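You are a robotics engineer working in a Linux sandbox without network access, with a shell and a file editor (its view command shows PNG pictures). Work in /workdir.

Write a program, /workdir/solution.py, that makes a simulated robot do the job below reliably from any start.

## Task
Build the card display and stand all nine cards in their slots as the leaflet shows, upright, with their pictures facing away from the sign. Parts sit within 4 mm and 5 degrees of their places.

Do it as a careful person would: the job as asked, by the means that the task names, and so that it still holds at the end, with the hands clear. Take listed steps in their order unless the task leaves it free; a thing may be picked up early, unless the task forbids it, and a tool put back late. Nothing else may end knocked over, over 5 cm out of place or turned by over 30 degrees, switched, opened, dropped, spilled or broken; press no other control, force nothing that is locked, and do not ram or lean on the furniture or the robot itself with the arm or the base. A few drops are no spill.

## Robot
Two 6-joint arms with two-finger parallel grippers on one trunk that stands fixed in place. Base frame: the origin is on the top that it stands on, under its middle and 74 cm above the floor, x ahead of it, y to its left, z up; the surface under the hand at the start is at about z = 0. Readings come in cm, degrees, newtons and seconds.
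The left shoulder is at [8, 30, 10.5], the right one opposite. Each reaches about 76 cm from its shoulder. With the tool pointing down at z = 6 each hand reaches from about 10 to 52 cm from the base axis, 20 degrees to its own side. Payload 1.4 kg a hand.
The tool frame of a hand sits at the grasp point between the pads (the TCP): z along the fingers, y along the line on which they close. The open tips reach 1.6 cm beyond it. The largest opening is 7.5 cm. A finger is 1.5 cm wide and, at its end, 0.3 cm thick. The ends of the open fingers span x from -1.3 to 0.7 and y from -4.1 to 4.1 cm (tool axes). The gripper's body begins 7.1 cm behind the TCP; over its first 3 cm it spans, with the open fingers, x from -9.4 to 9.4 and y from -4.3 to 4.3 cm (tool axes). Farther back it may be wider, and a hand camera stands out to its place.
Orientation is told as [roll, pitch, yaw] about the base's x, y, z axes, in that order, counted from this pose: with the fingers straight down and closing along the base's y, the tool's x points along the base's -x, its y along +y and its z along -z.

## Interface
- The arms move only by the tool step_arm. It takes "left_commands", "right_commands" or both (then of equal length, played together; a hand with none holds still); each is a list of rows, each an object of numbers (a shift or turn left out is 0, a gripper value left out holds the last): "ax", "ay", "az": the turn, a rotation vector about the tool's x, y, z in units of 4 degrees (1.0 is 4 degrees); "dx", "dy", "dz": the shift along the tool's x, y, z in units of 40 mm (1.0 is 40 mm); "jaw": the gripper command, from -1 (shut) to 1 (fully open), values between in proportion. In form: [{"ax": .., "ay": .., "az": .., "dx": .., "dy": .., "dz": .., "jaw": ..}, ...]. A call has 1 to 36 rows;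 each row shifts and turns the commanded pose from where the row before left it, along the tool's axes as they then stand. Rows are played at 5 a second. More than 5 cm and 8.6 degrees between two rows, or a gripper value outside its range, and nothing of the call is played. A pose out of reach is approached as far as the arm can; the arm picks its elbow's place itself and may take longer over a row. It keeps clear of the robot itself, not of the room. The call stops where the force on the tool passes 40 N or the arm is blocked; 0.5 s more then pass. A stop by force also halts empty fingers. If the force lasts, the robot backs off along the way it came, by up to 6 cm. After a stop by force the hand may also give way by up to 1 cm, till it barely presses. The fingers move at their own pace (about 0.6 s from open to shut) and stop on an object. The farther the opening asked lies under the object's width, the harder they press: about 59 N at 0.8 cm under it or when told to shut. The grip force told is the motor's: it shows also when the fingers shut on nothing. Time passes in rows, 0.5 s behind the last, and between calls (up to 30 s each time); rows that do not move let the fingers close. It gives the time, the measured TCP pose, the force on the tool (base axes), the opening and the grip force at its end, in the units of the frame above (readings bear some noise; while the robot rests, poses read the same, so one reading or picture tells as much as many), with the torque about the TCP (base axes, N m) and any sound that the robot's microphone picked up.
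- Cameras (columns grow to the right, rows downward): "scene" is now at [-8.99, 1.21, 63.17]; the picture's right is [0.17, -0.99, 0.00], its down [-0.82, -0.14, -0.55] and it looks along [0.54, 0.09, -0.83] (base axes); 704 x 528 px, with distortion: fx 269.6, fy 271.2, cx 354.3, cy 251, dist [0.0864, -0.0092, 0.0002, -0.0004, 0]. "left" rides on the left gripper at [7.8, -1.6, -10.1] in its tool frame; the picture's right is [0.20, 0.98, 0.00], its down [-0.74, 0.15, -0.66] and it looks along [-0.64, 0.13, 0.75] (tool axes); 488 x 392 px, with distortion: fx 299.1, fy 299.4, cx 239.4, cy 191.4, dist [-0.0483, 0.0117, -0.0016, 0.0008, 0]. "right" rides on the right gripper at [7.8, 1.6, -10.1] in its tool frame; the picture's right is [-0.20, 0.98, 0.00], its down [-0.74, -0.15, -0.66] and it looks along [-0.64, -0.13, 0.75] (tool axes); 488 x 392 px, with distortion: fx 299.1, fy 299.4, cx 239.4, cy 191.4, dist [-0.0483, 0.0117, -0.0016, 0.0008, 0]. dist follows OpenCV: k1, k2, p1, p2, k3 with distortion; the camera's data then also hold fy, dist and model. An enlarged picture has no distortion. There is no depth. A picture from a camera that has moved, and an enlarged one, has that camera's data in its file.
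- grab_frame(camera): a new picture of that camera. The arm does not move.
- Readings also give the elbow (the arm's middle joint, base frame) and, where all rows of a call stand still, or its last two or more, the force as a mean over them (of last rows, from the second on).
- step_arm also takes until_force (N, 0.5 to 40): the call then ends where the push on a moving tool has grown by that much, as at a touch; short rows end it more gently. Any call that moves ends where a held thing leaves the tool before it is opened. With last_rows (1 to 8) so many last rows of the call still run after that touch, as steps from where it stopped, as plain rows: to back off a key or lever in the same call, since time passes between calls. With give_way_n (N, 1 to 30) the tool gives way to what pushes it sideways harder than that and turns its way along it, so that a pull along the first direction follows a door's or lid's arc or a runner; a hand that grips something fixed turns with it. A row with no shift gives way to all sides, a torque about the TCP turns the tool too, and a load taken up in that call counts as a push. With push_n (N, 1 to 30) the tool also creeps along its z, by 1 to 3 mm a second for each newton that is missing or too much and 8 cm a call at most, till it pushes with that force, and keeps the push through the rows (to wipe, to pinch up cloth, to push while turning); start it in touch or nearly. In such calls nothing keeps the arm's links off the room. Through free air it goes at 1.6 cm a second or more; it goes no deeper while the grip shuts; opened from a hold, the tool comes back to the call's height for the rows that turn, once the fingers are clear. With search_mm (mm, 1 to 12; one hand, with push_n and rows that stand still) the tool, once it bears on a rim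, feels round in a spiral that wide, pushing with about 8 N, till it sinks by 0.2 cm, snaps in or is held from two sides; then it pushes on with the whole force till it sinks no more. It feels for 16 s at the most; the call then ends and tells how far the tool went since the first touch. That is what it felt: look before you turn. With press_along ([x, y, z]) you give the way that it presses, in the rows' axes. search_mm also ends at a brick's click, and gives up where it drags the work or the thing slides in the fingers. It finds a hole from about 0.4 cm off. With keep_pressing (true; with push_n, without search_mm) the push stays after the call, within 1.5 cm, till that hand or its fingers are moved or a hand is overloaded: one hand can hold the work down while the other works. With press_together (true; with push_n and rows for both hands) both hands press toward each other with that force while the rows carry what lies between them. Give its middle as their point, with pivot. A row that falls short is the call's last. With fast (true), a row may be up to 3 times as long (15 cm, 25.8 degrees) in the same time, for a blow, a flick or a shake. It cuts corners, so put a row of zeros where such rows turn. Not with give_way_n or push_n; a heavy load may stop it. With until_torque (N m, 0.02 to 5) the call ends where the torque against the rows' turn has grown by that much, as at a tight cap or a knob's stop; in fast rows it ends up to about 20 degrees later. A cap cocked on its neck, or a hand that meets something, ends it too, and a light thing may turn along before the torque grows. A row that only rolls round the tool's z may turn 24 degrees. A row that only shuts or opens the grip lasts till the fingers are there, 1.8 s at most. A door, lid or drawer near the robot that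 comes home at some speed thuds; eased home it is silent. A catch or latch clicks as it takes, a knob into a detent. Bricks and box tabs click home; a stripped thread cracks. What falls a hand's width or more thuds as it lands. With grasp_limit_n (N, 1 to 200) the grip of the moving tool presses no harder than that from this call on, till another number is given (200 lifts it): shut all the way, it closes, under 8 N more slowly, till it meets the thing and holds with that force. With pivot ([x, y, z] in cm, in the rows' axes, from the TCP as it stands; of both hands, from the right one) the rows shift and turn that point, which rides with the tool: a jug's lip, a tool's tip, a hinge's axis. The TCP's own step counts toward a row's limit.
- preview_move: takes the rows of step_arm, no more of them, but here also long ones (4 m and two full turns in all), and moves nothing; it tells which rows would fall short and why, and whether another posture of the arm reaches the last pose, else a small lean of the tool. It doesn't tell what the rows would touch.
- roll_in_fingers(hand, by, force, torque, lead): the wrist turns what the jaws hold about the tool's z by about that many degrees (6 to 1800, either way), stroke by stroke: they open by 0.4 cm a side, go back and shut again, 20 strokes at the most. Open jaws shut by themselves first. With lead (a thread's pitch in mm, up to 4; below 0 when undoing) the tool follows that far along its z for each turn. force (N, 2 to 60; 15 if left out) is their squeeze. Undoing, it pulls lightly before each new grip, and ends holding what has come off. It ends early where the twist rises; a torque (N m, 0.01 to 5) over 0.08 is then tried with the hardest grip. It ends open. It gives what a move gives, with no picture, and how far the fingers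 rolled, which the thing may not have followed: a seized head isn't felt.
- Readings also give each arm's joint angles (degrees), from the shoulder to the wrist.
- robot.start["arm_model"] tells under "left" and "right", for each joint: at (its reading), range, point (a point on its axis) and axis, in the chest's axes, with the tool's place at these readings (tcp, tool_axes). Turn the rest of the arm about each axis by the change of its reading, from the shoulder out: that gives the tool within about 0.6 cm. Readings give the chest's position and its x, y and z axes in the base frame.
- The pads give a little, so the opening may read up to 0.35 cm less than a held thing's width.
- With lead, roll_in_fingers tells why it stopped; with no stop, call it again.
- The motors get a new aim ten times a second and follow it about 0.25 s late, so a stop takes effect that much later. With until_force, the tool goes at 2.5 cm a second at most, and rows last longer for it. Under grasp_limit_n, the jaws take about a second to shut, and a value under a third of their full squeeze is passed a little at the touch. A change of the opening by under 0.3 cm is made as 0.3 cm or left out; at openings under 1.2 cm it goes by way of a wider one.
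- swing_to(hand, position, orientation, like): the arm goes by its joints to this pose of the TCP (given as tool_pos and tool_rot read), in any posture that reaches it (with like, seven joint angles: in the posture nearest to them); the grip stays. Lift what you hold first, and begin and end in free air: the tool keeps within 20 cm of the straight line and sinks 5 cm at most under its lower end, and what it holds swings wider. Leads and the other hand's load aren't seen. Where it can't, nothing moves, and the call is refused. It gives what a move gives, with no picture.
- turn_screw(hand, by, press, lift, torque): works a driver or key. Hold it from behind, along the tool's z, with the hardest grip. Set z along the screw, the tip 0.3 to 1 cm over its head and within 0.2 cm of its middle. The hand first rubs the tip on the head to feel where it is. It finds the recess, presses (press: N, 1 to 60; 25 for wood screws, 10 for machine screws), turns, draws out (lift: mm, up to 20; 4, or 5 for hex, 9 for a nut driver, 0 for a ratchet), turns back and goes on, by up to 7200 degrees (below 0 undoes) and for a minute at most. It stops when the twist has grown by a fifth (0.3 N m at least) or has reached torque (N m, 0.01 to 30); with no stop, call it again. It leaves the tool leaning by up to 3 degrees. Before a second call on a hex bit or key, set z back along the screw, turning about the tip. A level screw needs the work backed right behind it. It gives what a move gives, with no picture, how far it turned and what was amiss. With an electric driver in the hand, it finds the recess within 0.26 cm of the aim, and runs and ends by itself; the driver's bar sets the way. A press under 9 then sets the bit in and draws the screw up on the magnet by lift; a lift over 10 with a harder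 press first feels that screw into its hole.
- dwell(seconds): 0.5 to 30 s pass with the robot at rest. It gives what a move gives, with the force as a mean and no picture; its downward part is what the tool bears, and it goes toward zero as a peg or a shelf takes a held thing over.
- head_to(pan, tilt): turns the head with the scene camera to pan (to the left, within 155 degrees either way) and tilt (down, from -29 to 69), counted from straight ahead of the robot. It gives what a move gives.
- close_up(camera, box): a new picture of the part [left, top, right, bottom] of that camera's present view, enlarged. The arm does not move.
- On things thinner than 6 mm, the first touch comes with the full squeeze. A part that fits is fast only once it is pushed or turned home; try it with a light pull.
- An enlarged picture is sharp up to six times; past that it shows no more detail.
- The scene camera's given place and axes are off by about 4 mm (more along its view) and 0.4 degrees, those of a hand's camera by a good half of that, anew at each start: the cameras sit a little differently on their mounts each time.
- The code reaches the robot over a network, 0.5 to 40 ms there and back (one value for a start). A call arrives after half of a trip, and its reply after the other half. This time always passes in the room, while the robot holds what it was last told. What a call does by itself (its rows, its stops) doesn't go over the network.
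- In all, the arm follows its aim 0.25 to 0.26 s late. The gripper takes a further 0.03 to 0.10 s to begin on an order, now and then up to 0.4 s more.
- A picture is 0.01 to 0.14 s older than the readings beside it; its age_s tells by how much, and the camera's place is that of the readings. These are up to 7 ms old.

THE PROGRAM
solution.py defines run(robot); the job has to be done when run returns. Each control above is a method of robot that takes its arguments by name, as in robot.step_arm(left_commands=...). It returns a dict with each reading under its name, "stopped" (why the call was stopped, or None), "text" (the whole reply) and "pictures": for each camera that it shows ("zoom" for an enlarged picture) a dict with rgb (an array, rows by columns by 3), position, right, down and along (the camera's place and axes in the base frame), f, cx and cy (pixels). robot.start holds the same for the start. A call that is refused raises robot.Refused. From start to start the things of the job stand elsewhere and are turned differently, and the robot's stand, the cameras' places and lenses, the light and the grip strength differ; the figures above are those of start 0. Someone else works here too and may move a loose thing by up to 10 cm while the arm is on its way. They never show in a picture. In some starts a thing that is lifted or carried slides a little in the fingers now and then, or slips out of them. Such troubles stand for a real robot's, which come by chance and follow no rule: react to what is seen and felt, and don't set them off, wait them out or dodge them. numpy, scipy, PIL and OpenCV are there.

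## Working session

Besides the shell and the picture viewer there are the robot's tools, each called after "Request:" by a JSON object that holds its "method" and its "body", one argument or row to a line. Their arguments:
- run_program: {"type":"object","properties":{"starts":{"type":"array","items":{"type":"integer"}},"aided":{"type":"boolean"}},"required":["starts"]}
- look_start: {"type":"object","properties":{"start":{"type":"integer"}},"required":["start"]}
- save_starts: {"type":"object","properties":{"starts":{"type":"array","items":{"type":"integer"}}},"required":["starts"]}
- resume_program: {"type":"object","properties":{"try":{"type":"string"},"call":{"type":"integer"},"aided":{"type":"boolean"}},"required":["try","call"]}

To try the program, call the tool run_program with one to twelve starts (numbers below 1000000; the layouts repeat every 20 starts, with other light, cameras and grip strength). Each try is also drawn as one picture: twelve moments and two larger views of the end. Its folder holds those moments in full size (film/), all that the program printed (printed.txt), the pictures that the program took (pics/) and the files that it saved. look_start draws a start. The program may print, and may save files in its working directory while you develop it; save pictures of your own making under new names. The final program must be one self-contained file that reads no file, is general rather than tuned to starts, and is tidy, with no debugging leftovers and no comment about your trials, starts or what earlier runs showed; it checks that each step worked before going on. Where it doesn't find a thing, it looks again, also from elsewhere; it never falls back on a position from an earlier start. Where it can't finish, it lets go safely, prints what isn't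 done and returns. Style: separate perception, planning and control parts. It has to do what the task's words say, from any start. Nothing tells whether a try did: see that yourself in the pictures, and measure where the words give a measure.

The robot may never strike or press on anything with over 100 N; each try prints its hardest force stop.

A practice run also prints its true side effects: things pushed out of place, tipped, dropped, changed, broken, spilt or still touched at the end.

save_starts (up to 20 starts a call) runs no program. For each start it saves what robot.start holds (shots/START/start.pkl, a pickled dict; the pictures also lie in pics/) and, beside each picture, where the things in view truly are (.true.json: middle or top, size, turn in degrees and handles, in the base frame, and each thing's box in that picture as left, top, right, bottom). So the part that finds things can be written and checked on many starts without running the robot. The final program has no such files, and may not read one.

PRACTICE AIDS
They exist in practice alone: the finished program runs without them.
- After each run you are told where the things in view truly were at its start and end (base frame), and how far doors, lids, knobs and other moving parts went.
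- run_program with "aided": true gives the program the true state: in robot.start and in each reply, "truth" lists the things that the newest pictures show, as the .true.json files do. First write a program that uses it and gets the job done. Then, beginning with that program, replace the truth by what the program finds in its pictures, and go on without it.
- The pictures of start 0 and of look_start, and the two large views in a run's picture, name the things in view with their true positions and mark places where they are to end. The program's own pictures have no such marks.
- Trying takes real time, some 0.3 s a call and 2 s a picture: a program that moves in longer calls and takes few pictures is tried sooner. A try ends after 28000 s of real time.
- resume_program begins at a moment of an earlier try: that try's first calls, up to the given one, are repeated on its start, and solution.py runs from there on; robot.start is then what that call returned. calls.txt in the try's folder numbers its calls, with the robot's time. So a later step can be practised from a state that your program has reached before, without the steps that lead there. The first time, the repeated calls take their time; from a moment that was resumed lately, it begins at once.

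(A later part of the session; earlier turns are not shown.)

```bash
cd /workdir; wc -l src/*.py dev/*.py; cat dev/x_leaf.py
```

```text
    22 src/00_head.py
    65 src/10_geometry.py
   283 src/20_kit.py
   141 src/30_kinematics.py
   568 src/40_perception.py
   439 src/50_planning.py
   154 src/60_control.py
    97 src/70_task.py
     5 dev/build.py
    37 dev/dims.py
    30 dev/fr.py
    37 dev/kin.py
    32 dev/lay.py
    21 dev/rect.py
    13 dev/sheet.py
     6 dev/show.py
    25 dev/t1.py
     6 dev/t10.py
     9 dev/t11.py
    16 dev/t12.py
     8 dev/t13.py
    12 dev/t14.py
    12 dev/t15.py
    20 dev/t2.py
    22 dev/t3.py
    33 dev/t4.py
     9 dev/t5.py
     9 dev/t6.py
    11 dev/t7.py
    29 dev/t8.py
     7 dev/t9.py
    38 dev/tools.py
    67 dev/vis0.py
    63 dev/x_common.py
    14 dev/x_leaf.py
    28 dev/x_meas.py
    25 dev/x_meas2.py
    13 dev/x_push.py
    37 dev/x_servo.py
    29 dev/x_servo2.py
    30 dev/x_servo3.py
    20 dev/x_survey.py
  2542 total


def run(robot):
    b=begin(robot,('022_start7','cal')); R,d=b.right,b.driver
    d.set_fingers(R,0.)
    face=b.leaflet.pose()@pose(turn=-30*DEG*X); p=transform(face,np.array([[2,0,20.]]))[0]; n=-face[:3,1]
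    rnd=np.random.default_rng(0)
    T=pose(p+5*n,Rotation.random(40000,rnd).as_rotvec()); T=T[T[:,:3,2]@n<-.5]
    q=R.solve(T); ok=R.chain.slack(q)>8; T,q=T[ok],q[ok]; g=Room(b.world,R).gaps(q,0.); k=g.argmax(); say(len(q),g[k],q[k])
    b.go(R,q[k]); b.look(R)
    for k2 in range(1,13):
        t=R.solve(shifted(T[k],-n*k2*.6)); d.glide(R,[t,t]); say(k2,'tip dist',(R.tool.pose()@[0,0,1.6,1]-np.r_[p,1])[:3]@n,d.wrench(R)[3:]@-n,R.joints-t)
    b.look(R)
    d.glide(R,R.solve(shifted(T[k],np.outer(np.linspace(6,0,8),-n)))); b.look(R)
```

Request:
{"method": "resume_program", "body": {
  "try": "022_start7",
  "call": 57
}}

```text
start 7: the program ran to its end; ended at 188 s after 18 calls; force stops 0; side effects: none; picture: runs/024_start7/film.png
truly, at the start (base frame, cm): display base middle [45.6, -6.1, 2.5], turned 59.0 degrees; stepped side middle [22.6, 22.3, 6.2], turned 135.0 degrees; sign post middle [10.3, 9.4, 10.5], turned 135.0 degrees; stepped side middle [19.7, 25.1, 6.2], turned 135.0 degrees; sign post middle [10.5, 15.6, 10.5], turned 135.0 degrees; display sign middle [61.1, -24.7, 2.8], turned -136.0 degrees; card shelf middle [74.5, -38.5, 1.3], turned -136.0 degrees; red tree card middle [24.7, 15.1, 5.0], turned 135.0 degrees; blue star card middle [29.1, 7.0, 5.0], turned 135.0 degrees; yellow bauble card middle [17.1, 7.5, 5.0], turned 135.0 degrees; card shelf middle [69.9, -33.7, 1.3], turned -136.0 degrees; green heart card middle [36.7, 14.6, 5.0], turned 135.0 degrees; pink snowman card middle [28.6, 18.9, 5.0], turned 135.0 degrees; purple wreath card middle [32.9, 10.8, 5.0], turned 135.0 degrees; card shelf middle [65.3, -29.0, 1.3], turned -136.0 degrees; orange gift card middle [25.2, 3.2, 5.0], turned 135.0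 degrees
truly, at the end (base frame, cm): display base middle [45.6, -6.1, 2.5], turned 59.0 degrees; stepped side middle [22.6, 22.3, 6.2], turned 135.0 degrees; sign post middle [10.3, 9.4, 10.5], turned 135.0 degrees; stepped side middle [19.7, 25.1, 6.2], turned 135.0 degrees; sign post middle [10.5, 15.6, 10.5], turned 135.0 degrees; display sign middle [61.1, -24.7, 2.8], turned -136.0 degrees; card shelf middle [74.5, -38.5, 1.3], turned -136.0 degrees; red tree card middle [24.7, 15.1, 5.0], turned 135.0 degrees; blue star card middle [29.1, 7.0, 5.0], turned 135.0 degrees; yellow bauble card middle [17.1, 7.5, 5.0], turned 135.0 degrees; card shelf middle [69.9, -33.7, 1.3], turned -136.0 degrees; green heart card middle [36.7, 14.6, 5.0], turned 135.0 degrees; pink snowman card middle [28.6, 18.9, 5.0], turned 135.0 degrees; purple wreath card middle [32.9, 10.8, 5.0], turned 135.0 degrees; card shelf middle [65.3, -29.0, 1.3], turned -136.0 degrees; orange gift card middle [25.2, 3.2, 5.0], turned 135.0 degrees
```

```bash
cd /workdir; cat runs/024_start7/log.txt; cat src/00_head.py src/10_geometry.py src/20_kit.py src/30_kinematics.py
```

```text
596 3.1666994327452125 [-16.05  12.57  78.42  59.12 113.24  46.42]
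  [60] look right 
1 tip dist 3.2609194766784575 0.01420488791852731 [0.09 0.47 0.31 0.41 0.11 0.33]
2 tip dist 2.6669667727006368 1.6956862038695937 [0.06 0.46 0.06 0.51 0.42 0.36]
3 tip dist 2.030253518239403 1.552194783595562 [0.08 0.52 0.1  0.34 0.65 0.31]
4 tip dist 1.47160082338497 2.5636508893638563 [ 0.14  0.54 -0.01  0.45  0.7   0.36]
5 tip dist 0.7314756412049014 1.2418379983757755 [0.08 0.6  0.19 0.4  0.76 0.39]
6 tip dist 0.6005933556285835 4.0362600264407815 [ 0.36  0.52 -0.18  0.26  0.43  0.55]
7 tip dist 0.47525147021772446 5.7709555527486085 [ 0.52  0.42 -0.47 -0.01 -0.16  0.75]
8 tip dist 0.05877181496684483 4.089929402590282 [ 0.38  0.12 -0.47 -0.54 -0.38  0.67]
9 tip dist -0.42565501399461664 5.6462395532817 [ 0.37  0.21 -0.73 -0.66 -0.38  0.7 ]
10 tip dist -0.8615122744442961 5.298270049754272 [ 0.43  0.15 -0.72 -1.03 -0.5   0.74]
11 tip dist -1.570251228006673 5.508639682920166 [ 0.3   0.09 -0.85 -0.77 -0.32  0.73]
12 tip dist -1.9517855447050405 2.3121725179884 [ 0.31 -0.26 -0.49 -1.44 -0.83  0.51]
  [73] look right 
  [75] look right 
"""Build the card display and stand the nine cards in it.

The program has these parts, in this order:
  geometry    rigid motions
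  kit         the shapes of the parts, and the leaflet's plan
  kinematics  the arms and the room that they take
  perception  a filter that fits the shapes to the edges in the hand cameras' pictures,
              and so learns both where the parts are and how the arms' readings err
  planning    grasps, viewpoints and paths that keep clear of everything
  control     joint moves that make up for the joints' friction
  task        the steps of the leaflet, each checked before the next

Lengths are in cm. Joint angles are in degrees, other angles in radians.
"""
import itertools

import cv2
import numpy as np
from scipy import ndimage
from scipy.spatial import ConvexHull
from scipy.spatial.transform import Rotation


# ======================================================================================
# Geometry
# ======================================================================================

DEG = np.pi / 180
X, Y, Z = np.eye(3)


def unit(v):
    return v / np.maximum(np.linalg.norm(v, axis=-1, keepdims=True), 1e-12)


def pose(position=(0, 0, 0), turn=(0, 0, 0)):
    """The 4x4 pose with this position and rotation vector; either may be a stack."""
    position, turn = np.broadcast_arrays(np.asarray(position, float), np.asarray(turn, float))
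    result = np.zeros(position.shape[:-1] + (4, 4))
    rotations = Rotation.from_rotvec(turn.reshape(-1, 3).copy()).as_matrix()
    result[..., :3, :3] = rotations.reshape(turn.shape + (3,))
    result[..., :3, 3] = position
    result[..., 3, 3] = 1
    return result


def from_axes(x, y, z, position):
    columns = np.stack(np.broadcast_arrays(x, y, z, position), -1)
    result = np.zeros(columns.shape[:-2] + (4, 4))
    result[..., :3, :] = columns
    result[..., 3, 3] = 1
    return result


def inverse(p):
    return np.linalg.inv(p)


def transform(p, points):
    """Points (n, 3) moved by a pose or by each of a stack of poses."""
    return points @ np.swapaxes(p[..., :3, :3], -1, -2) + p[..., None, :3, 3]


def turn_of(p):
    return Rotation.from_matrix(p[..., :3, :3]).as_rotvec()


def yaw_of(p):
    return np.arctan2(p[1, 0], p[0, 0])


def shifted(p, shift):
    """The pose moved along the world's axes."""
    return pose(shift) @ p


def adjoint(p):
    """Takes a twist (turn, shift) from the frame of p to the frame that p is given in."""
    result = np.zeros((6, 6))
    result[:3, :3] = result[3:, 3:] = p[:3, :3]
    result[3:, :3] = np.cross(p[:3, 3], p[:3, :3].T).T
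    return result


def line(a, b, count):
    return np.linspace(np.asarray(a, float), np.asarray(b, float), count)


# ======================================================================================
# The kit
# ======================================================================================
# Every part's frame is at the middle of its underside, x across the display, y towards its
# back, z up. Pictures and lettering face -y.

COLOURS = {"wood": (215, 175, 120), "cream": (205, 198, 180), "sign": (165, 45, 45), "mat": (70, 110, 70),
           "tray": (200, 195, 185), "paper": (205, 198, 185), "ink": (125, 60, 55),
           "red": (150, 30, 35), "blue": (50, 75, 140), "yellow": (190, 155, 45),
           "green": (35, 100, 55), "pink": (205, 130, 140), "purple": (80, 45, 110), "orange": (200, 100, 30),
           "teal": (30, 110, 110), "black": (30, 28, 28)}
PAINTS = list(COLOURS)


def frame_points(half):
    """Points along the edges of a box."""
    grid = np.array(list(itertools.product(*(np.linspace(-h, h, 2 + int(h / 0.9)) for h in half))))
    return grid[np.isclose(np.abs(grid), half).sum(1) >= 2]


class Shape:
    """Boxes that hide and obstruct, edges to fit to pictures, coloured spots to search for, and grips."""

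    def __init__(self, paint, symmetry=1, weight=0.0, middle=(0, 0, 0)):
        self.paint, self.weight, self.middle, self.margin = paint, weight, np.array(middle, float), 0.0
        self.grips, self.widths, self.long_axis = np.zeros((0, 4, 4)), np.zeros(0), X
        self.turns = pose(turn=np.outer(np.arange(symmetry) * 2 * np.pi / symmetry, Z))
        self.boxes, self.halves, self.edges, self.tubes, self.spots = [], [], [], [], []

    def block(self, low, high, frame=np.eye(4)):
        self.boxes.append(frame @ pose(np.add(low, high) / 2))
        self.halves.append(np.subtract(high, low) / 2)

    def holds(self, points, closing, thickness):
        """Tool poses that pinch the part at these points, leaning every way in its plane."""
        leans = np.arange(0, 360, 6)[:, None] * DEG
        first = Z if abs(closing[2]) < 0.5 else Y
        z = np.sin(leans) * np.cross(closing, first) - np.cos(leans) * first
        flips = (1, -1) if len(self.turns) <= 2 else (1,)
        grips = np.concatenate([from_axes(np.cross(flip * closing, z), flip * closing, z, point)
                                for point in np.array(points, float) for flip in flips])
        self.grips = np.concatenate([self.grips, grips])
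        self.widths = np.r_[self.widths, np.full(len(grips), thickness)]

    def edge(self, a, b, face, other_face, paint=None, hole=False, weight=1.0):
        self.edges.append(np.r_[a, b, face, other_face, PAINTS.index(paint or self.paint), hole, weight])

    def prism(self, outline, depth, paint=None):
        """The edges of an outline, anticlockwise about depth, that is drawn out along depth."""
        outline, depth = np.array(outline, float), np.array(depth, float)
        along = unit(np.roll(outline, -1, 0) - outline)
        axis = unit(depth)
        faces = np.cross(along, axis)
        for k, (a, b) in enumerate(zip(outline, np.roll(outline, -1, 0))):
            for offset, cap in ((0, -axis), (depth, axis)):
                self.edge(a + offset, b + offset, cap, faces[k], paint)
            if np.cross(along[k - 1], along[k]) @ axis > 0.05:
                self.edge(a, a + depth, faces[k - 1], faces[k], paint)

    def cuboid(self, low, high, paint=None):
        (x0, y0, z0), (x1, y1, z1) = low, high
        self.block(low, high)
        self.prism([(x0, y0, z0), (x1, y0, z0), (x1, y1, z0), (x0, y1, z0)], (0, 0, z1 - z0), paint)

    def dish(self, low, high, rim):
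        (x0, y0), (x1, y1) = low, high
        self.block((x0, y0, 0), (x1, y1, TRAY_FLOOR))
        for a, b in (((x0, y0), (x0 + 0.4, y1)), ((x1 - 0.4, y0), (x1, y1)),
                     ((x0, y0), (x1, y0 + 0.4)), ((x0, y1 - 0.4), (x1, y1))):
            self.block((*a, 0), (*b, rim))

    def hole(self, x, y, z, length, width):
        corners = np.array([(-1, -1), (1, -1), (1, 1), (-1, 1)]) * (length / 2, width / 2) + (x, y)
        for a, b in zip(corners, np.roll(corners, -1, 0)):
            self.edge((*a, z), (*b, z), Z, np.cross(Z, unit(np.r_[b - a, 0])), hole=True)

    def drawing(self, outline, face, paint):
        """An outline on a face, with this paint on its left as it is seen."""
        for a, b in zip(outline, np.roll(outline, -1, 0)):
            self.edge(0.96 * a + 0.04 * b, 0.04 * a + 0.96 * b, face, np.cross(unit(b - a), face), paint, hole=2)

    def cylinder(self, x, y, bottom, top, radius, rim=True):
        self.block((x - radius * 0.85, y - radius * 0.85, bottom), (x + radius * 0.85, y + radius * 0.85, top))
        self.tubes.append((x, y, bottom, top, radius, radius))
        if rim:
            self.ring(x, y, top, radius, Z)

    def ring(self, x, y, z, radius, face):
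        angles = np.linspace(0, 2 * np.pi, 17)
        spokes = np.c_[np.cos(angles), np.sin(angles), 0 * angles] * radius * 1.013
        for a, b in zip(spokes, spokes[1:]):
            self.edge(a + (x, y, z), b + (x, y, z), face, unit(a + b), weight=0.5)

    def patch(self, a, b, count, paint=None, weight=1.0):
        """Spots that have this paint or, with a weight below zero, any other."""
        self.spots += [np.r_[p, PAINTS.index(paint or self.paint), weight] for p in line(a, b, count)]

    def surround(self, x, y, z, weight):
        corners = [(-x, -y, z), (x, -y, z), (x, y, z), (-x, y, z), (-x, -y, z)]
        for a, b in zip(corners, corners[1:]):
            self.patch(a, b, 6, weight=-weight)

    def done(self):
        self.boxes, self.halves = np.array(self.boxes), np.array(self.halves)
        self.skin = np.concatenate([transform(box, frame_points(half)) for box, half in zip(self.boxes, self.halves)])
        self.skin = self.skin[np.unique(np.floor(self.skin / 1.3), axis=0, return_index=True)[1]]
        self.edges = np.array(self.edges).reshape(-1, 15)
        self.spots = np.array(self.spots).reshape(-1, 5)
        return self


BASE_TOP, SLOT_FLOOR, SLOT_X, SLOT_Y = 2.0, 0.5, 12.0, -1.72
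SOCKET_X, SOCKET_Y, SOCKET_TOP, SOCKET_FLOOR = 8.5, 7.6, 5.0, 2.0
STEP_RUN, STEP_TOPS, TAB_HEIGHT, TAB_TIP = 4.5, (3.3, 6.3, 9.3), 1.5, 0.6
SHELF_HEIGHT, CARD_PITCH, CARD_DEPTH = 1.6, 7.3, 1.2
POST_LENGTH, POST_TIP, SIGN_DEPTH = 20.0, 1.0, 2.5
CARD_WIDTH, CARD_THICKNESS, CARD_HEIGHT = 6.4, 0.24, 8.5
TRAY_FLOOR = 0.5


def base_shape():
    shape = Shape("wood")
    shape.cuboid((-14, -10, 0), (14, 10, BASE_TOP))
    for side in (-1, 1):
        shape.hole(side * SLOT_X, SLOT_Y, BASE_TOP, 0.96, 13.56)
        shape.cylinder(side * SOCKET_X, SOCKET_Y, BASE_TOP, SOCKET_TOP, 1.2)
    for y in (-9, -3, 3, 9):
        shape.patch((-13, y, BASE_TOP), (13, y, BASE_TOP), 8)
    shape.surround(16.5, 12.5, BASE_TOP, 0.8)
    return shape.done()


def side_shape():
    shape = Shape("wood", 1, 0.55, (0, 1.4, 3.9))
    outline = [(6.55, 0), (6.75, 0.2), (6.75, STEP_TOPS[2])]
    for step in (2, 1, 0):
        y, z = (step - 1) * STEP_RUN, STEP_TOPS[step]
        shape.block((-0.45, y - STEP_RUN / 2, 0), (0.45, y + STEP_RUN / 2, z))
        shape.block((-0.45, y - 0.7, z), (0.45, y + 0.7, z + TAB_HEIGHT))
        shape.block((-0.25, y - 0.45, z + TAB_HEIGHT), (0.25, y + 0.45, z + TAB_HEIGHT + TAB_TIP))
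        outline += [(y + 0.7, z), (y + 0.7, z + TAB_HEIGHT), (y - 0.7, z + TAB_HEIGHT), (y - 0.7, z),
                    (y - STEP_RUN / 2, z), (y - STEP_RUN / 2, STEP_TOPS[step - 1] if step else 0.2)]
        shape.patch((0, y - 1.5, z), (0, y + 1.5, z), 3)
    shape.prism([(-0.45, y, z) for y, z in outline + [(-6.55, 0)]], (0.9, 0, 0))
    lengths = np.array([edge[3:6] - edge[:3] for edge in shape.edges])
    under_tip = np.array([np.isclose(edge[2], np.add(STEP_TOPS, TAB_HEIGHT)).any() for edge in shape.edges])
    for edge, faint in zip(shape.edges, under_tip & (lengths[:, 2] == 0)):
        edge[14] = 0.0 if faint else 1.0
    shape.holds([(0, y, z) for y, z in ((-5.5, 2.6), (-3.5, 2.6), (-1, 5.3), (1, 5.3), (3.5, 5), (5.5, 5), (3.5, 8.3),
                                        (5.5, 8.3), (0, 1.2), (5.5, 1.2))], X, 0.9)
    return shape.done()


def shelf_shape():
    shape = Shape("cream", 2, 0.9, (0, 0, 0.8))
    shape.cuboid((-13.5, -1.8, 0), (13.5, 1.8, SHELF_HEIGHT))
    for x in (-SLOT_X, SLOT_X):
        shape.hole(x, 0, SHELF_HEIGHT, 1.05, 1.55)
    for x in (-CARD_PITCH, 0, CARD_PITCH):
        shape.hole(x, 0, SHELF_HEIGHT, 6.6, 0.55)
    for y in (-1.2, 1.2):
        shape.patch((-13, y, SHELF_HEIGHT), (13, y, SHELF_HEIGHT), 12)
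    shape.holds(list(itertools.product((-12.5, -10, -7, -3.5, 0), [0], (0.8, 1.5, 1.95, 2.25))), Y, 3.6)
    return shape.done()


def post_shape():
    shape = Shape("wood", 24, 0.14, (0, 0, 10))
    shape.cylinder(0, 0, 0, POST_LENGTH - POST_TIP, 0.6, rim=False)
    shape.block((-0.4, -0.4, POST_LENGTH - POST_TIP), (0.4, 0.4, POST_LENGTH))
    shape.tubes.append((0, 0, POST_LENGTH - POST_TIP, POST_LENGTH, 0.6, 0.3))
    shape.ring(0, 0, POST_LENGTH, 0.3, Z)
    shape.patch((0, 0, 4), (0, 0, 19), 8)
    shape.holds([(0, 0, z) for z in (3, 6, 9, 12, 15, 17.5)], Y, 1.2)
    return shape.done()


def sign_shape():
    shape = Shape("sign", 1, 1.2, (0, 0, 2.25))
    shape.cuboid((-10.5, -1.1, 0), (10.5, 1.1, 4.5))
    for y in (-0.6, 0.6):
        shape.patch((-10, y, 4.5), (10, y, 4.5), 12)
    shape.holds(list(itertools.product((-9, -6, -3, 0, 3, 6, 9), [0], (2.2, 3.7))), Y, 2.2)
    return shape.done()


def card_shape(paint):
    shape = Shape(paint, 1, 0.09, (0, 0, CARD_HEIGHT / 2))
    x, y = CARD_WIDTH / 2, CARD_THICKNESS / 2
    shape.cuboid((-x, -y, 0), (x, y, CARD_HEIGHT))
    shape.drawing(np.array([(-2.32, -y, 2.6), (-2.32, -y, 7.6), (2.32, -y, 7.6), (2.32, -y, 2.6)]), -Y, paint)
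    shape.patch((-2.8, 0, 8.1), (2.8, 0, 8.1), 5)
    for side in (-2.8, 2.8):
        shape.patch((side, 0, 5), (side, 0, 7), 2)
    shape.holds(list(itertools.product((-2.4, -1.2, 0, 1.2, 2.4), [0], (7.3, 8.3)))
                + list(itertools.product((-2.4, 2.4), [0], (1, 3.5, 5.7))), Y, CARD_THICKNESS)
    return shape.done()


# Where the white tray's holders are.
CARD_HOLDERS = [(0, y) for y in (-5.4, 0, 5.4, 10.8)] + [(-8.82, y) for y in (-8.1, -2.7, 2.7, 8.1, 13.5)]
PACKED_CARDS = ["pink", "red", "teal", "yellow", "green", "purple", "blue", "orange", "black"]
SIDE_HOLDERS = [(6.6, -3.5), (10.6, -3.5)]
POST_HOLDERS = [(6.14, 14.3), (10.36, 9.71)]
CARD_HOLDER_FLOOR, HOLDER_TOP, POST_HOLDER_TOP = 0.7, 1.75, 3.45

# Where the parts lie on the green tray.
SHELF_PLACES, SIGN_PLACE = (-6.6, 0, 6.6), -12.6

# The leaflet: the rows from the front, each from the left as seen from the front.
LEAFLET = [["red", "blue", "yellow"], ["green", "pink", "purple"], ["orange", "teal", "black"]]


def white_tray_shape():
    shape = Shape("tray")
    shape.dish((-13.4, -12.8), (13.6, 18.1), 1.5)
    for x, y in CARD_HOLDERS:
        shape.cuboid((x - 3.7, y - 0.75, TRAY_FLOOR), (x + 3.7, y + 0.75, HOLDER_TOP), "wood")
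    for x, y in SIDE_HOLDERS:
        shape.block((x - 1.0, y - 5.0, TRAY_FLOOR), (x + 1.0, y + 5.0, HOLDER_TOP))
    for x, y in POST_HOLDERS:
        shape.block((x - 1.1, y - 1.1, TRAY_FLOOR), (x + 1.1, y + 1.1, POST_HOLDER_TOP))
    return shape.done()


def green_tray_shape():
    shape = Shape("mat")
    shape.dish((-15.4, -16.1), (15.4, 10.6), 1.2)
    for y in (-15, -9.9, -3.3, 3.3, 9.4):
        shape.patch((-14, y, TRAY_FLOOR), (14, y, TRAY_FLOOR), 8)
    return shape.done()


def leaflet_shape():
    """The leaflet is only in the way; it is known by the red signs and wooden bases drawn on it."""
    shape = Shape("paper")
    lean = pose(turn=-30 * DEG * X)
    shape.block((-21, 0, 0), (21, 0.1, 29.7), lean)
    shape.block((-21, 1, 0), (21, 20, 0.2))
    shape.block((-6, 10, 0), (6, 17, 14))
    shape.margin = 0.7
    shape.prism(transform(lean, np.array([(-21, 0, 0), (-21, 0, 29.7), (21, 0, 29.7), (21, 0, 0)])), 0.1 * lean[:3, 1])
    for paint, x, z, half in (("ink", -14.4, 9.1, 2.2), ("ink", 5.7, 10.15, 2.2), ("ink", 15.2, 8.7, 3.0),
                              ("wood", -15.3, 18.4, 3.0), ("wood", 5, 3.7, 2.5), ("wood", 15.2, 3.5, 3.5)):
        for rise, weight in ((0, 1.0), (3.0 if z > 5 else -2.6, -0.8)):
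            shape.patch(*transform(lean, np.array([(x - half, 0, z + rise), (x + half, 0, z + rise)])), 4, paint, weight)
    for paint, outline in (("ink", [(-17.1, 8.75), (-11.8, 8.35), (-11.7, 9.55), (-17.0, 9.95)]),
                           ("ink", [(2.85, 9.75), (8.5, 9.3), (8.6, 10.65), (2.9, 11.1)]),
                           ("wood", [(10.65, 3.2), (19.7, 3.2), (19.7, 9.45), (10.65, 9.45)])):
        shape.drawing(transform(lean, np.array([(x, 0, z) for x, z in outline])), -lean[:3, 1], paint)
    return shape.done()


# How far a part may be off, in degrees about and cm along its axes, and still find its way in.
LEEWAY = {"side": (2.0, 2.0, 1.6, 0.2, 0.2, 0.35), "shelf": (3.0, 1.4, 1.2, 0.25, 0.25, 0.35),
          "post": (1.8, 1.8, 90, 0.2, 0.2, 0.35), "sign": (2.5, 1.6, 1.6, 0.25, 0.25, 0.35),
          "card": (3.0, 3.0, 2.5, 0.1, 0.14, 0.35)}


class Place:
    """Where a part belongs on the base, how deep it goes in, and at which points it meets which other places' parts."""

    def __init__(self, name, kind, position, depth, ends, supports=(None, None)):
        self.name, self.kind, self.local, self.depth = name, kind, pose(position), depth
        self.tolerances = np.multiply(LEEWAY[kind.split()[-1]], [DEG, DEG, DEG, 1, 1, 1])
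        self.ends, self.supports = np.array([np.negative(ends), ends], float), supports
        self.part = None


def leaflet_steps():
    """The places of the leaflet's steps, in its order."""
    sides = [Place(f"{name} side", "side", (sign * SLOT_X, SLOT_Y, SLOT_FLOOR), BASE_TOP - SLOT_FLOOR, 6.5 * Y)
             for name, sign in (("left", -1), ("right", 1))]
    shelves = [Place(f"{name} shelf", "shelf", (0, SLOT_Y + (row - 1) * STEP_RUN, SLOT_FLOOR + STEP_TOPS[row]),
                     TAB_HEIGHT + TAB_TIP, SLOT_X * X, sides) for row, name in enumerate(("front", "middle", "back"))]
    posts = [Place(f"{name} post", "post", (sign * SOCKET_X, SOCKET_Y, SOCKET_FLOOR), SOCKET_TOP - SOCKET_FLOOR, 0 * X)
             for name, sign in (("left", -1), ("right", 1))]
    header = [Place("sign", "sign", (0, SOCKET_Y, SOCKET_FLOOR + POST_LENGTH - SIGN_DEPTH), SIGN_DEPTH, SOCKET_X * X, posts)]
    rows = [[Place(f"{paint} card", f"{paint} card", shelf.local[:3, 3] + ((column - 1) * CARD_PITCH, 0, SHELF_HEIGHT - CARD_DEPTH),
                   CARD_DEPTH, CARD_WIDTH / 2 * X, (shelf, shelf)) for column, paint in enumerate(paints)]
            for shelf, paints in zip(shelves, LEAFLET)]
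    return [sides] + [[shelf] for shelf in shelves] + [posts, header] + rows

# ======================================================================================
# Kinematics
# ======================================================================================

TOOL_DOWN = np.diag([-1.0, 1.0, -1.0])
MOVING_JOINTS = [0, 1, 3, 4, 5, 6]
SQUARE = np.array([0.0, 0.0, 90.0, 0.0, 90.0, 0.0])   # upper arm upright, tool level
ELBOW_BACK = -32.0                                    # the elbow stays about over its mount
SWEEP = (-40.0, 105.0)                                # the arms turn only over the table in front
OPEN = 7.5


def read_pose(position, angles):
    result = pose(position)
    result[:3, :3] = Rotation.from_euler("xyz", angles, degrees=True).as_matrix() @ TOOL_DOWN
    return result


def pose_angles(p):
    return Rotation.from_matrix(p[:3, :3] @ TOOL_DOWN).as_euler("xyz", degrees=True)


class Chain:
    """An arm as its motors see it. All methods take stacks."""

    def __init__(self, start, hand):
        model, chest = start["arm_model"][hand], np.array(start["chest position"])
        at = np.array(model["at"])[MOVING_JOINTS]
        self.low, self.high = np.array(model["range"])[MOVING_JOINTS].T
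        self.low[1] = ELBOW_BACK
        self.low[0], self.high[0] = sorted(np.multiply(SWEEP, -1 if hand == "left" else 1))
        moved, points, axes = np.eye(4), [], []
        for point, axis, change in zip(np.array(model["point"])[MOVING_JOINTS] + chest,
                                       unit(np.array(model["axis"])[MOVING_JOINTS]), SQUARE - at):
            points.append(transform(moved, point[None])[0])
            axes.append(moved[:3, :3] @ axis)
            moved = moved @ pose(point) @ pose(turn=axis * change * DEG) @ pose(-point)
        tcp = transform(moved, (model["tcp"] + chest)[None])[0]
        wrist = np.array([points[4][0], points[4][1], points[5][2]])
        self.signs = np.sign([axes[0][2], axes[1][1], axes[2][1], axes[3][1], axes[4][2], axes[5][0]])
        self.foot = np.array([points[0][0], points[0][1], points[1][2]])
        self.shoulder = points[1][0] - points[0][0]
        self.upper_arm = points[2][2] - points[1][2]
        ahead, _, up = points[3] - points[2]
        self.forearm, self.forearm_rise = np.hypot(ahead, up), np.arctan2(up, ahead)
        self.wrist_link = wrist[0] - points[3][0]
        self.tool_ahead, self.tool_below = tcp[0] - wrist[0], wrist[2] - tcp[2]

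    def links(self, joints):
        """Frames of the shoulder, elbow, wrist and tool, and the joints' points and axes."""
        a = np.moveaxis((np.asarray(joints, float) - SQUARE) * self.signs * DEG, -1, 0)[..., None]
        out, side = np.cos(a[0]) * X + np.sin(a[0]) * Y, np.cos(a[0]) * Y - np.sin(a[0]) * X
        pitches = np.cumsum(a[1:4], 0)
        ahead, up = np.cos(pitches) * out - np.sin(pitches) * Z, np.sin(pitches) * out + np.cos(pitches) * Z
        shoulder = self.foot + self.shoulder * out
        elbow = shoulder + self.upper_arm * up[0]
        pitch = elbow + self.forearm * (np.cos(self.forearm_rise) * ahead[1] + np.sin(self.forearm_rise) * up[1])
        wrist = pitch + self.wrist_link * ahead[2]
        z = np.cos(a[4]) * ahead[2] + np.sin(a[4]) * side
        x = -np.cos(a[5]) * up[2] - np.sin(a[5]) * np.cross(z, up[2])
        frames = [from_axes(ahead[k], side, up[k], origin) for k, origin in enumerate((shoulder, elbow, pitch))]
        frames.append(from_axes(x, np.cross(z, x), z, wrist + self.tool_ahead * z + self.tool_below * x))
        points = np.stack(np.broadcast_arrays(self.foot, shoulder, elbow, pitch, wrist, wrist), -2)
        axes = np.stack(np.broadcast_arrays(Z, side, side, side, up[2], z), -2) * self.signs[:, None]
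        return frames, points, axes

    def tool(self, joints):
        return self.links(joints)[0][-1]

    def solve(self, tool):
        """Joint angles for a tool pose, elbow up; NaN where it is out of reach."""
        x, z = tool[..., :3, 0], tool[..., :3, 2]
        wrist = tool[..., :3, 3] - self.tool_ahead * z - self.tool_below * x - self.foot
        out = unit(wrist * [1, 1, 0])
        side = np.cross(Z, out)
        sideways = np.sum(z * side, -1)
        ahead = unit(z - sideways[..., None] * side)
        up = np.cross(ahead, side)
        pitch = np.arctan2(-ahead[..., 2], np.sum(ahead * out, -1))
        roll = np.arctan2(-np.sum(x * np.cross(z, up), -1), -np.sum(x * up, -1))
        reach = wrist - self.wrist_link * ahead
        r, h = np.sum(reach * out, -1) - self.shoulder, reach[..., 2]
        cosine = (r * r + h * h - self.upper_arm ** 2 - self.forearm ** 2) / (2 * self.upper_arm * self.forearm)
        bend = np.arccos(np.where(np.abs(cosine) < 1, cosine, np.nan))
        lean = np.arctan2(r, h) - np.arctan2(self.forearm * np.sin(bend), self.upper_arm + self.forearm * cosine)
        elbow = bend + self.forearm_rise - np.pi / 2
        angles = [np.arctan2(out[..., 1], out[..., 0]), lean, elbow, pitch - lean - elbow,
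                  np.arcsin(np.clip(sideways, -1, 1)), roll]
        return np.stack(angles, -1) / DEG * self.signs + SQUARE

    def slack(self, joints):
        """Degrees left to the nearest joint limit, or to a stretched elbow."""
        stretched = SQUARE[2] - 90 + self.forearm_rise / DEG + 10
        room = np.minimum(joints - self.low, self.high - joints).min(-1)
        return np.nan_to_num(np.minimum(room, joints[..., 2] - stretched), nan=-90)

    def rates(self, joints):
        """The tool's (turn, shift) in the world for one degree of each joint."""
        frames, points, axes = self.links(joints)
        shifts = np.cross(axes, frames[-1][..., None, :3, 3] - points)
        return np.swapaxes(np.concatenate([axes, shifts], -1), -1, -2) * DEG


def balls(a, b, count, radius):
    return np.c_[line(a, b, count), np.full(count, radius)]


FINGER_TIP, FINGER_ROOT = 1.6, -6.6
FINGER_OUTLINE = [(FINGER_TIP, 0.7, -0.7), (0.0, 0.8, -1.8), (-2.0, 0.9, -3.5), (-4.0, 1.0, -5.6),
                  (-5.4, 1.1, -7.8), (FINGER_ROOT, 1.2, -9.4)]       # z, and x of both edges


def finger_thickness(z):
    return np.interp(z, [FINGER_ROOT, FINGER_TIP], [2.4, 0.3])


def finger_balls(opening):
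    rows = []
    heights, fronts, backs = np.array(FINGER_OUTLINE[::-1]).T
    for z in (1.4, 0.7, 0.0, -0.9, -1.9, -3.0, -4.3, -5.8):
        radius = finger_thickness(z) / 2 + 0.05
        front, back = np.interp(z, heights, fronts) - radius, np.interp(z, heights, backs) + radius
        for y in (-opening / 2 - radius, opening / 2 + radius):
            rows.append(balls((front, y, z), (back, y, z), 2 + int((front - back) / 1.9), radius))
    for y in (-opening / 2 - 0.9, opening / 2 + 0.9):
        rows.append(balls((-8.8, y, -7.4), (-7.0, y, -7.6), 2, 1.1))
    return np.vstack(rows)


def link_balls(camera_side):
    """Balls that cover the upper arm, the forearm, the wrist and the gripper's body."""
    camera = (8.8, 1.9 * camera_side, -11.2)
    gripper = [balls((0.2, y, -8.1), (-8.5, y, -8.1), 6, 1.2) for y in (-3.2, 0, 3.2)]
    gripper += [balls((-4.4, 0, -11.5), (-4.4, 0, -18), 3, 3.3), balls((-8.3, 0, -10.6), (-8.3, 0, -10.6), 1, 2.0),
                balls((0, 0.5 * camera_side, -12.5), camera, 5, 0.8), balls(camera, camera, 1, 1.8)]
    return [balls((0, 0, 5), (0, 0, 26.4), 6, 4.2),
            np.vstack([balls((0, 0, 0), (1, 0, 4), 2, 5.0), balls((6, 0, 6), (24.5, 0, 6), 6, 3.9)]),
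            np.vstack([balls((0, 0, 0), (2, 0, 3), 2, 4.3), balls((7, 0, 5.5), (7, 0, 7.5), 2, 4.2)]),
            np.vstack(gripper)]
```

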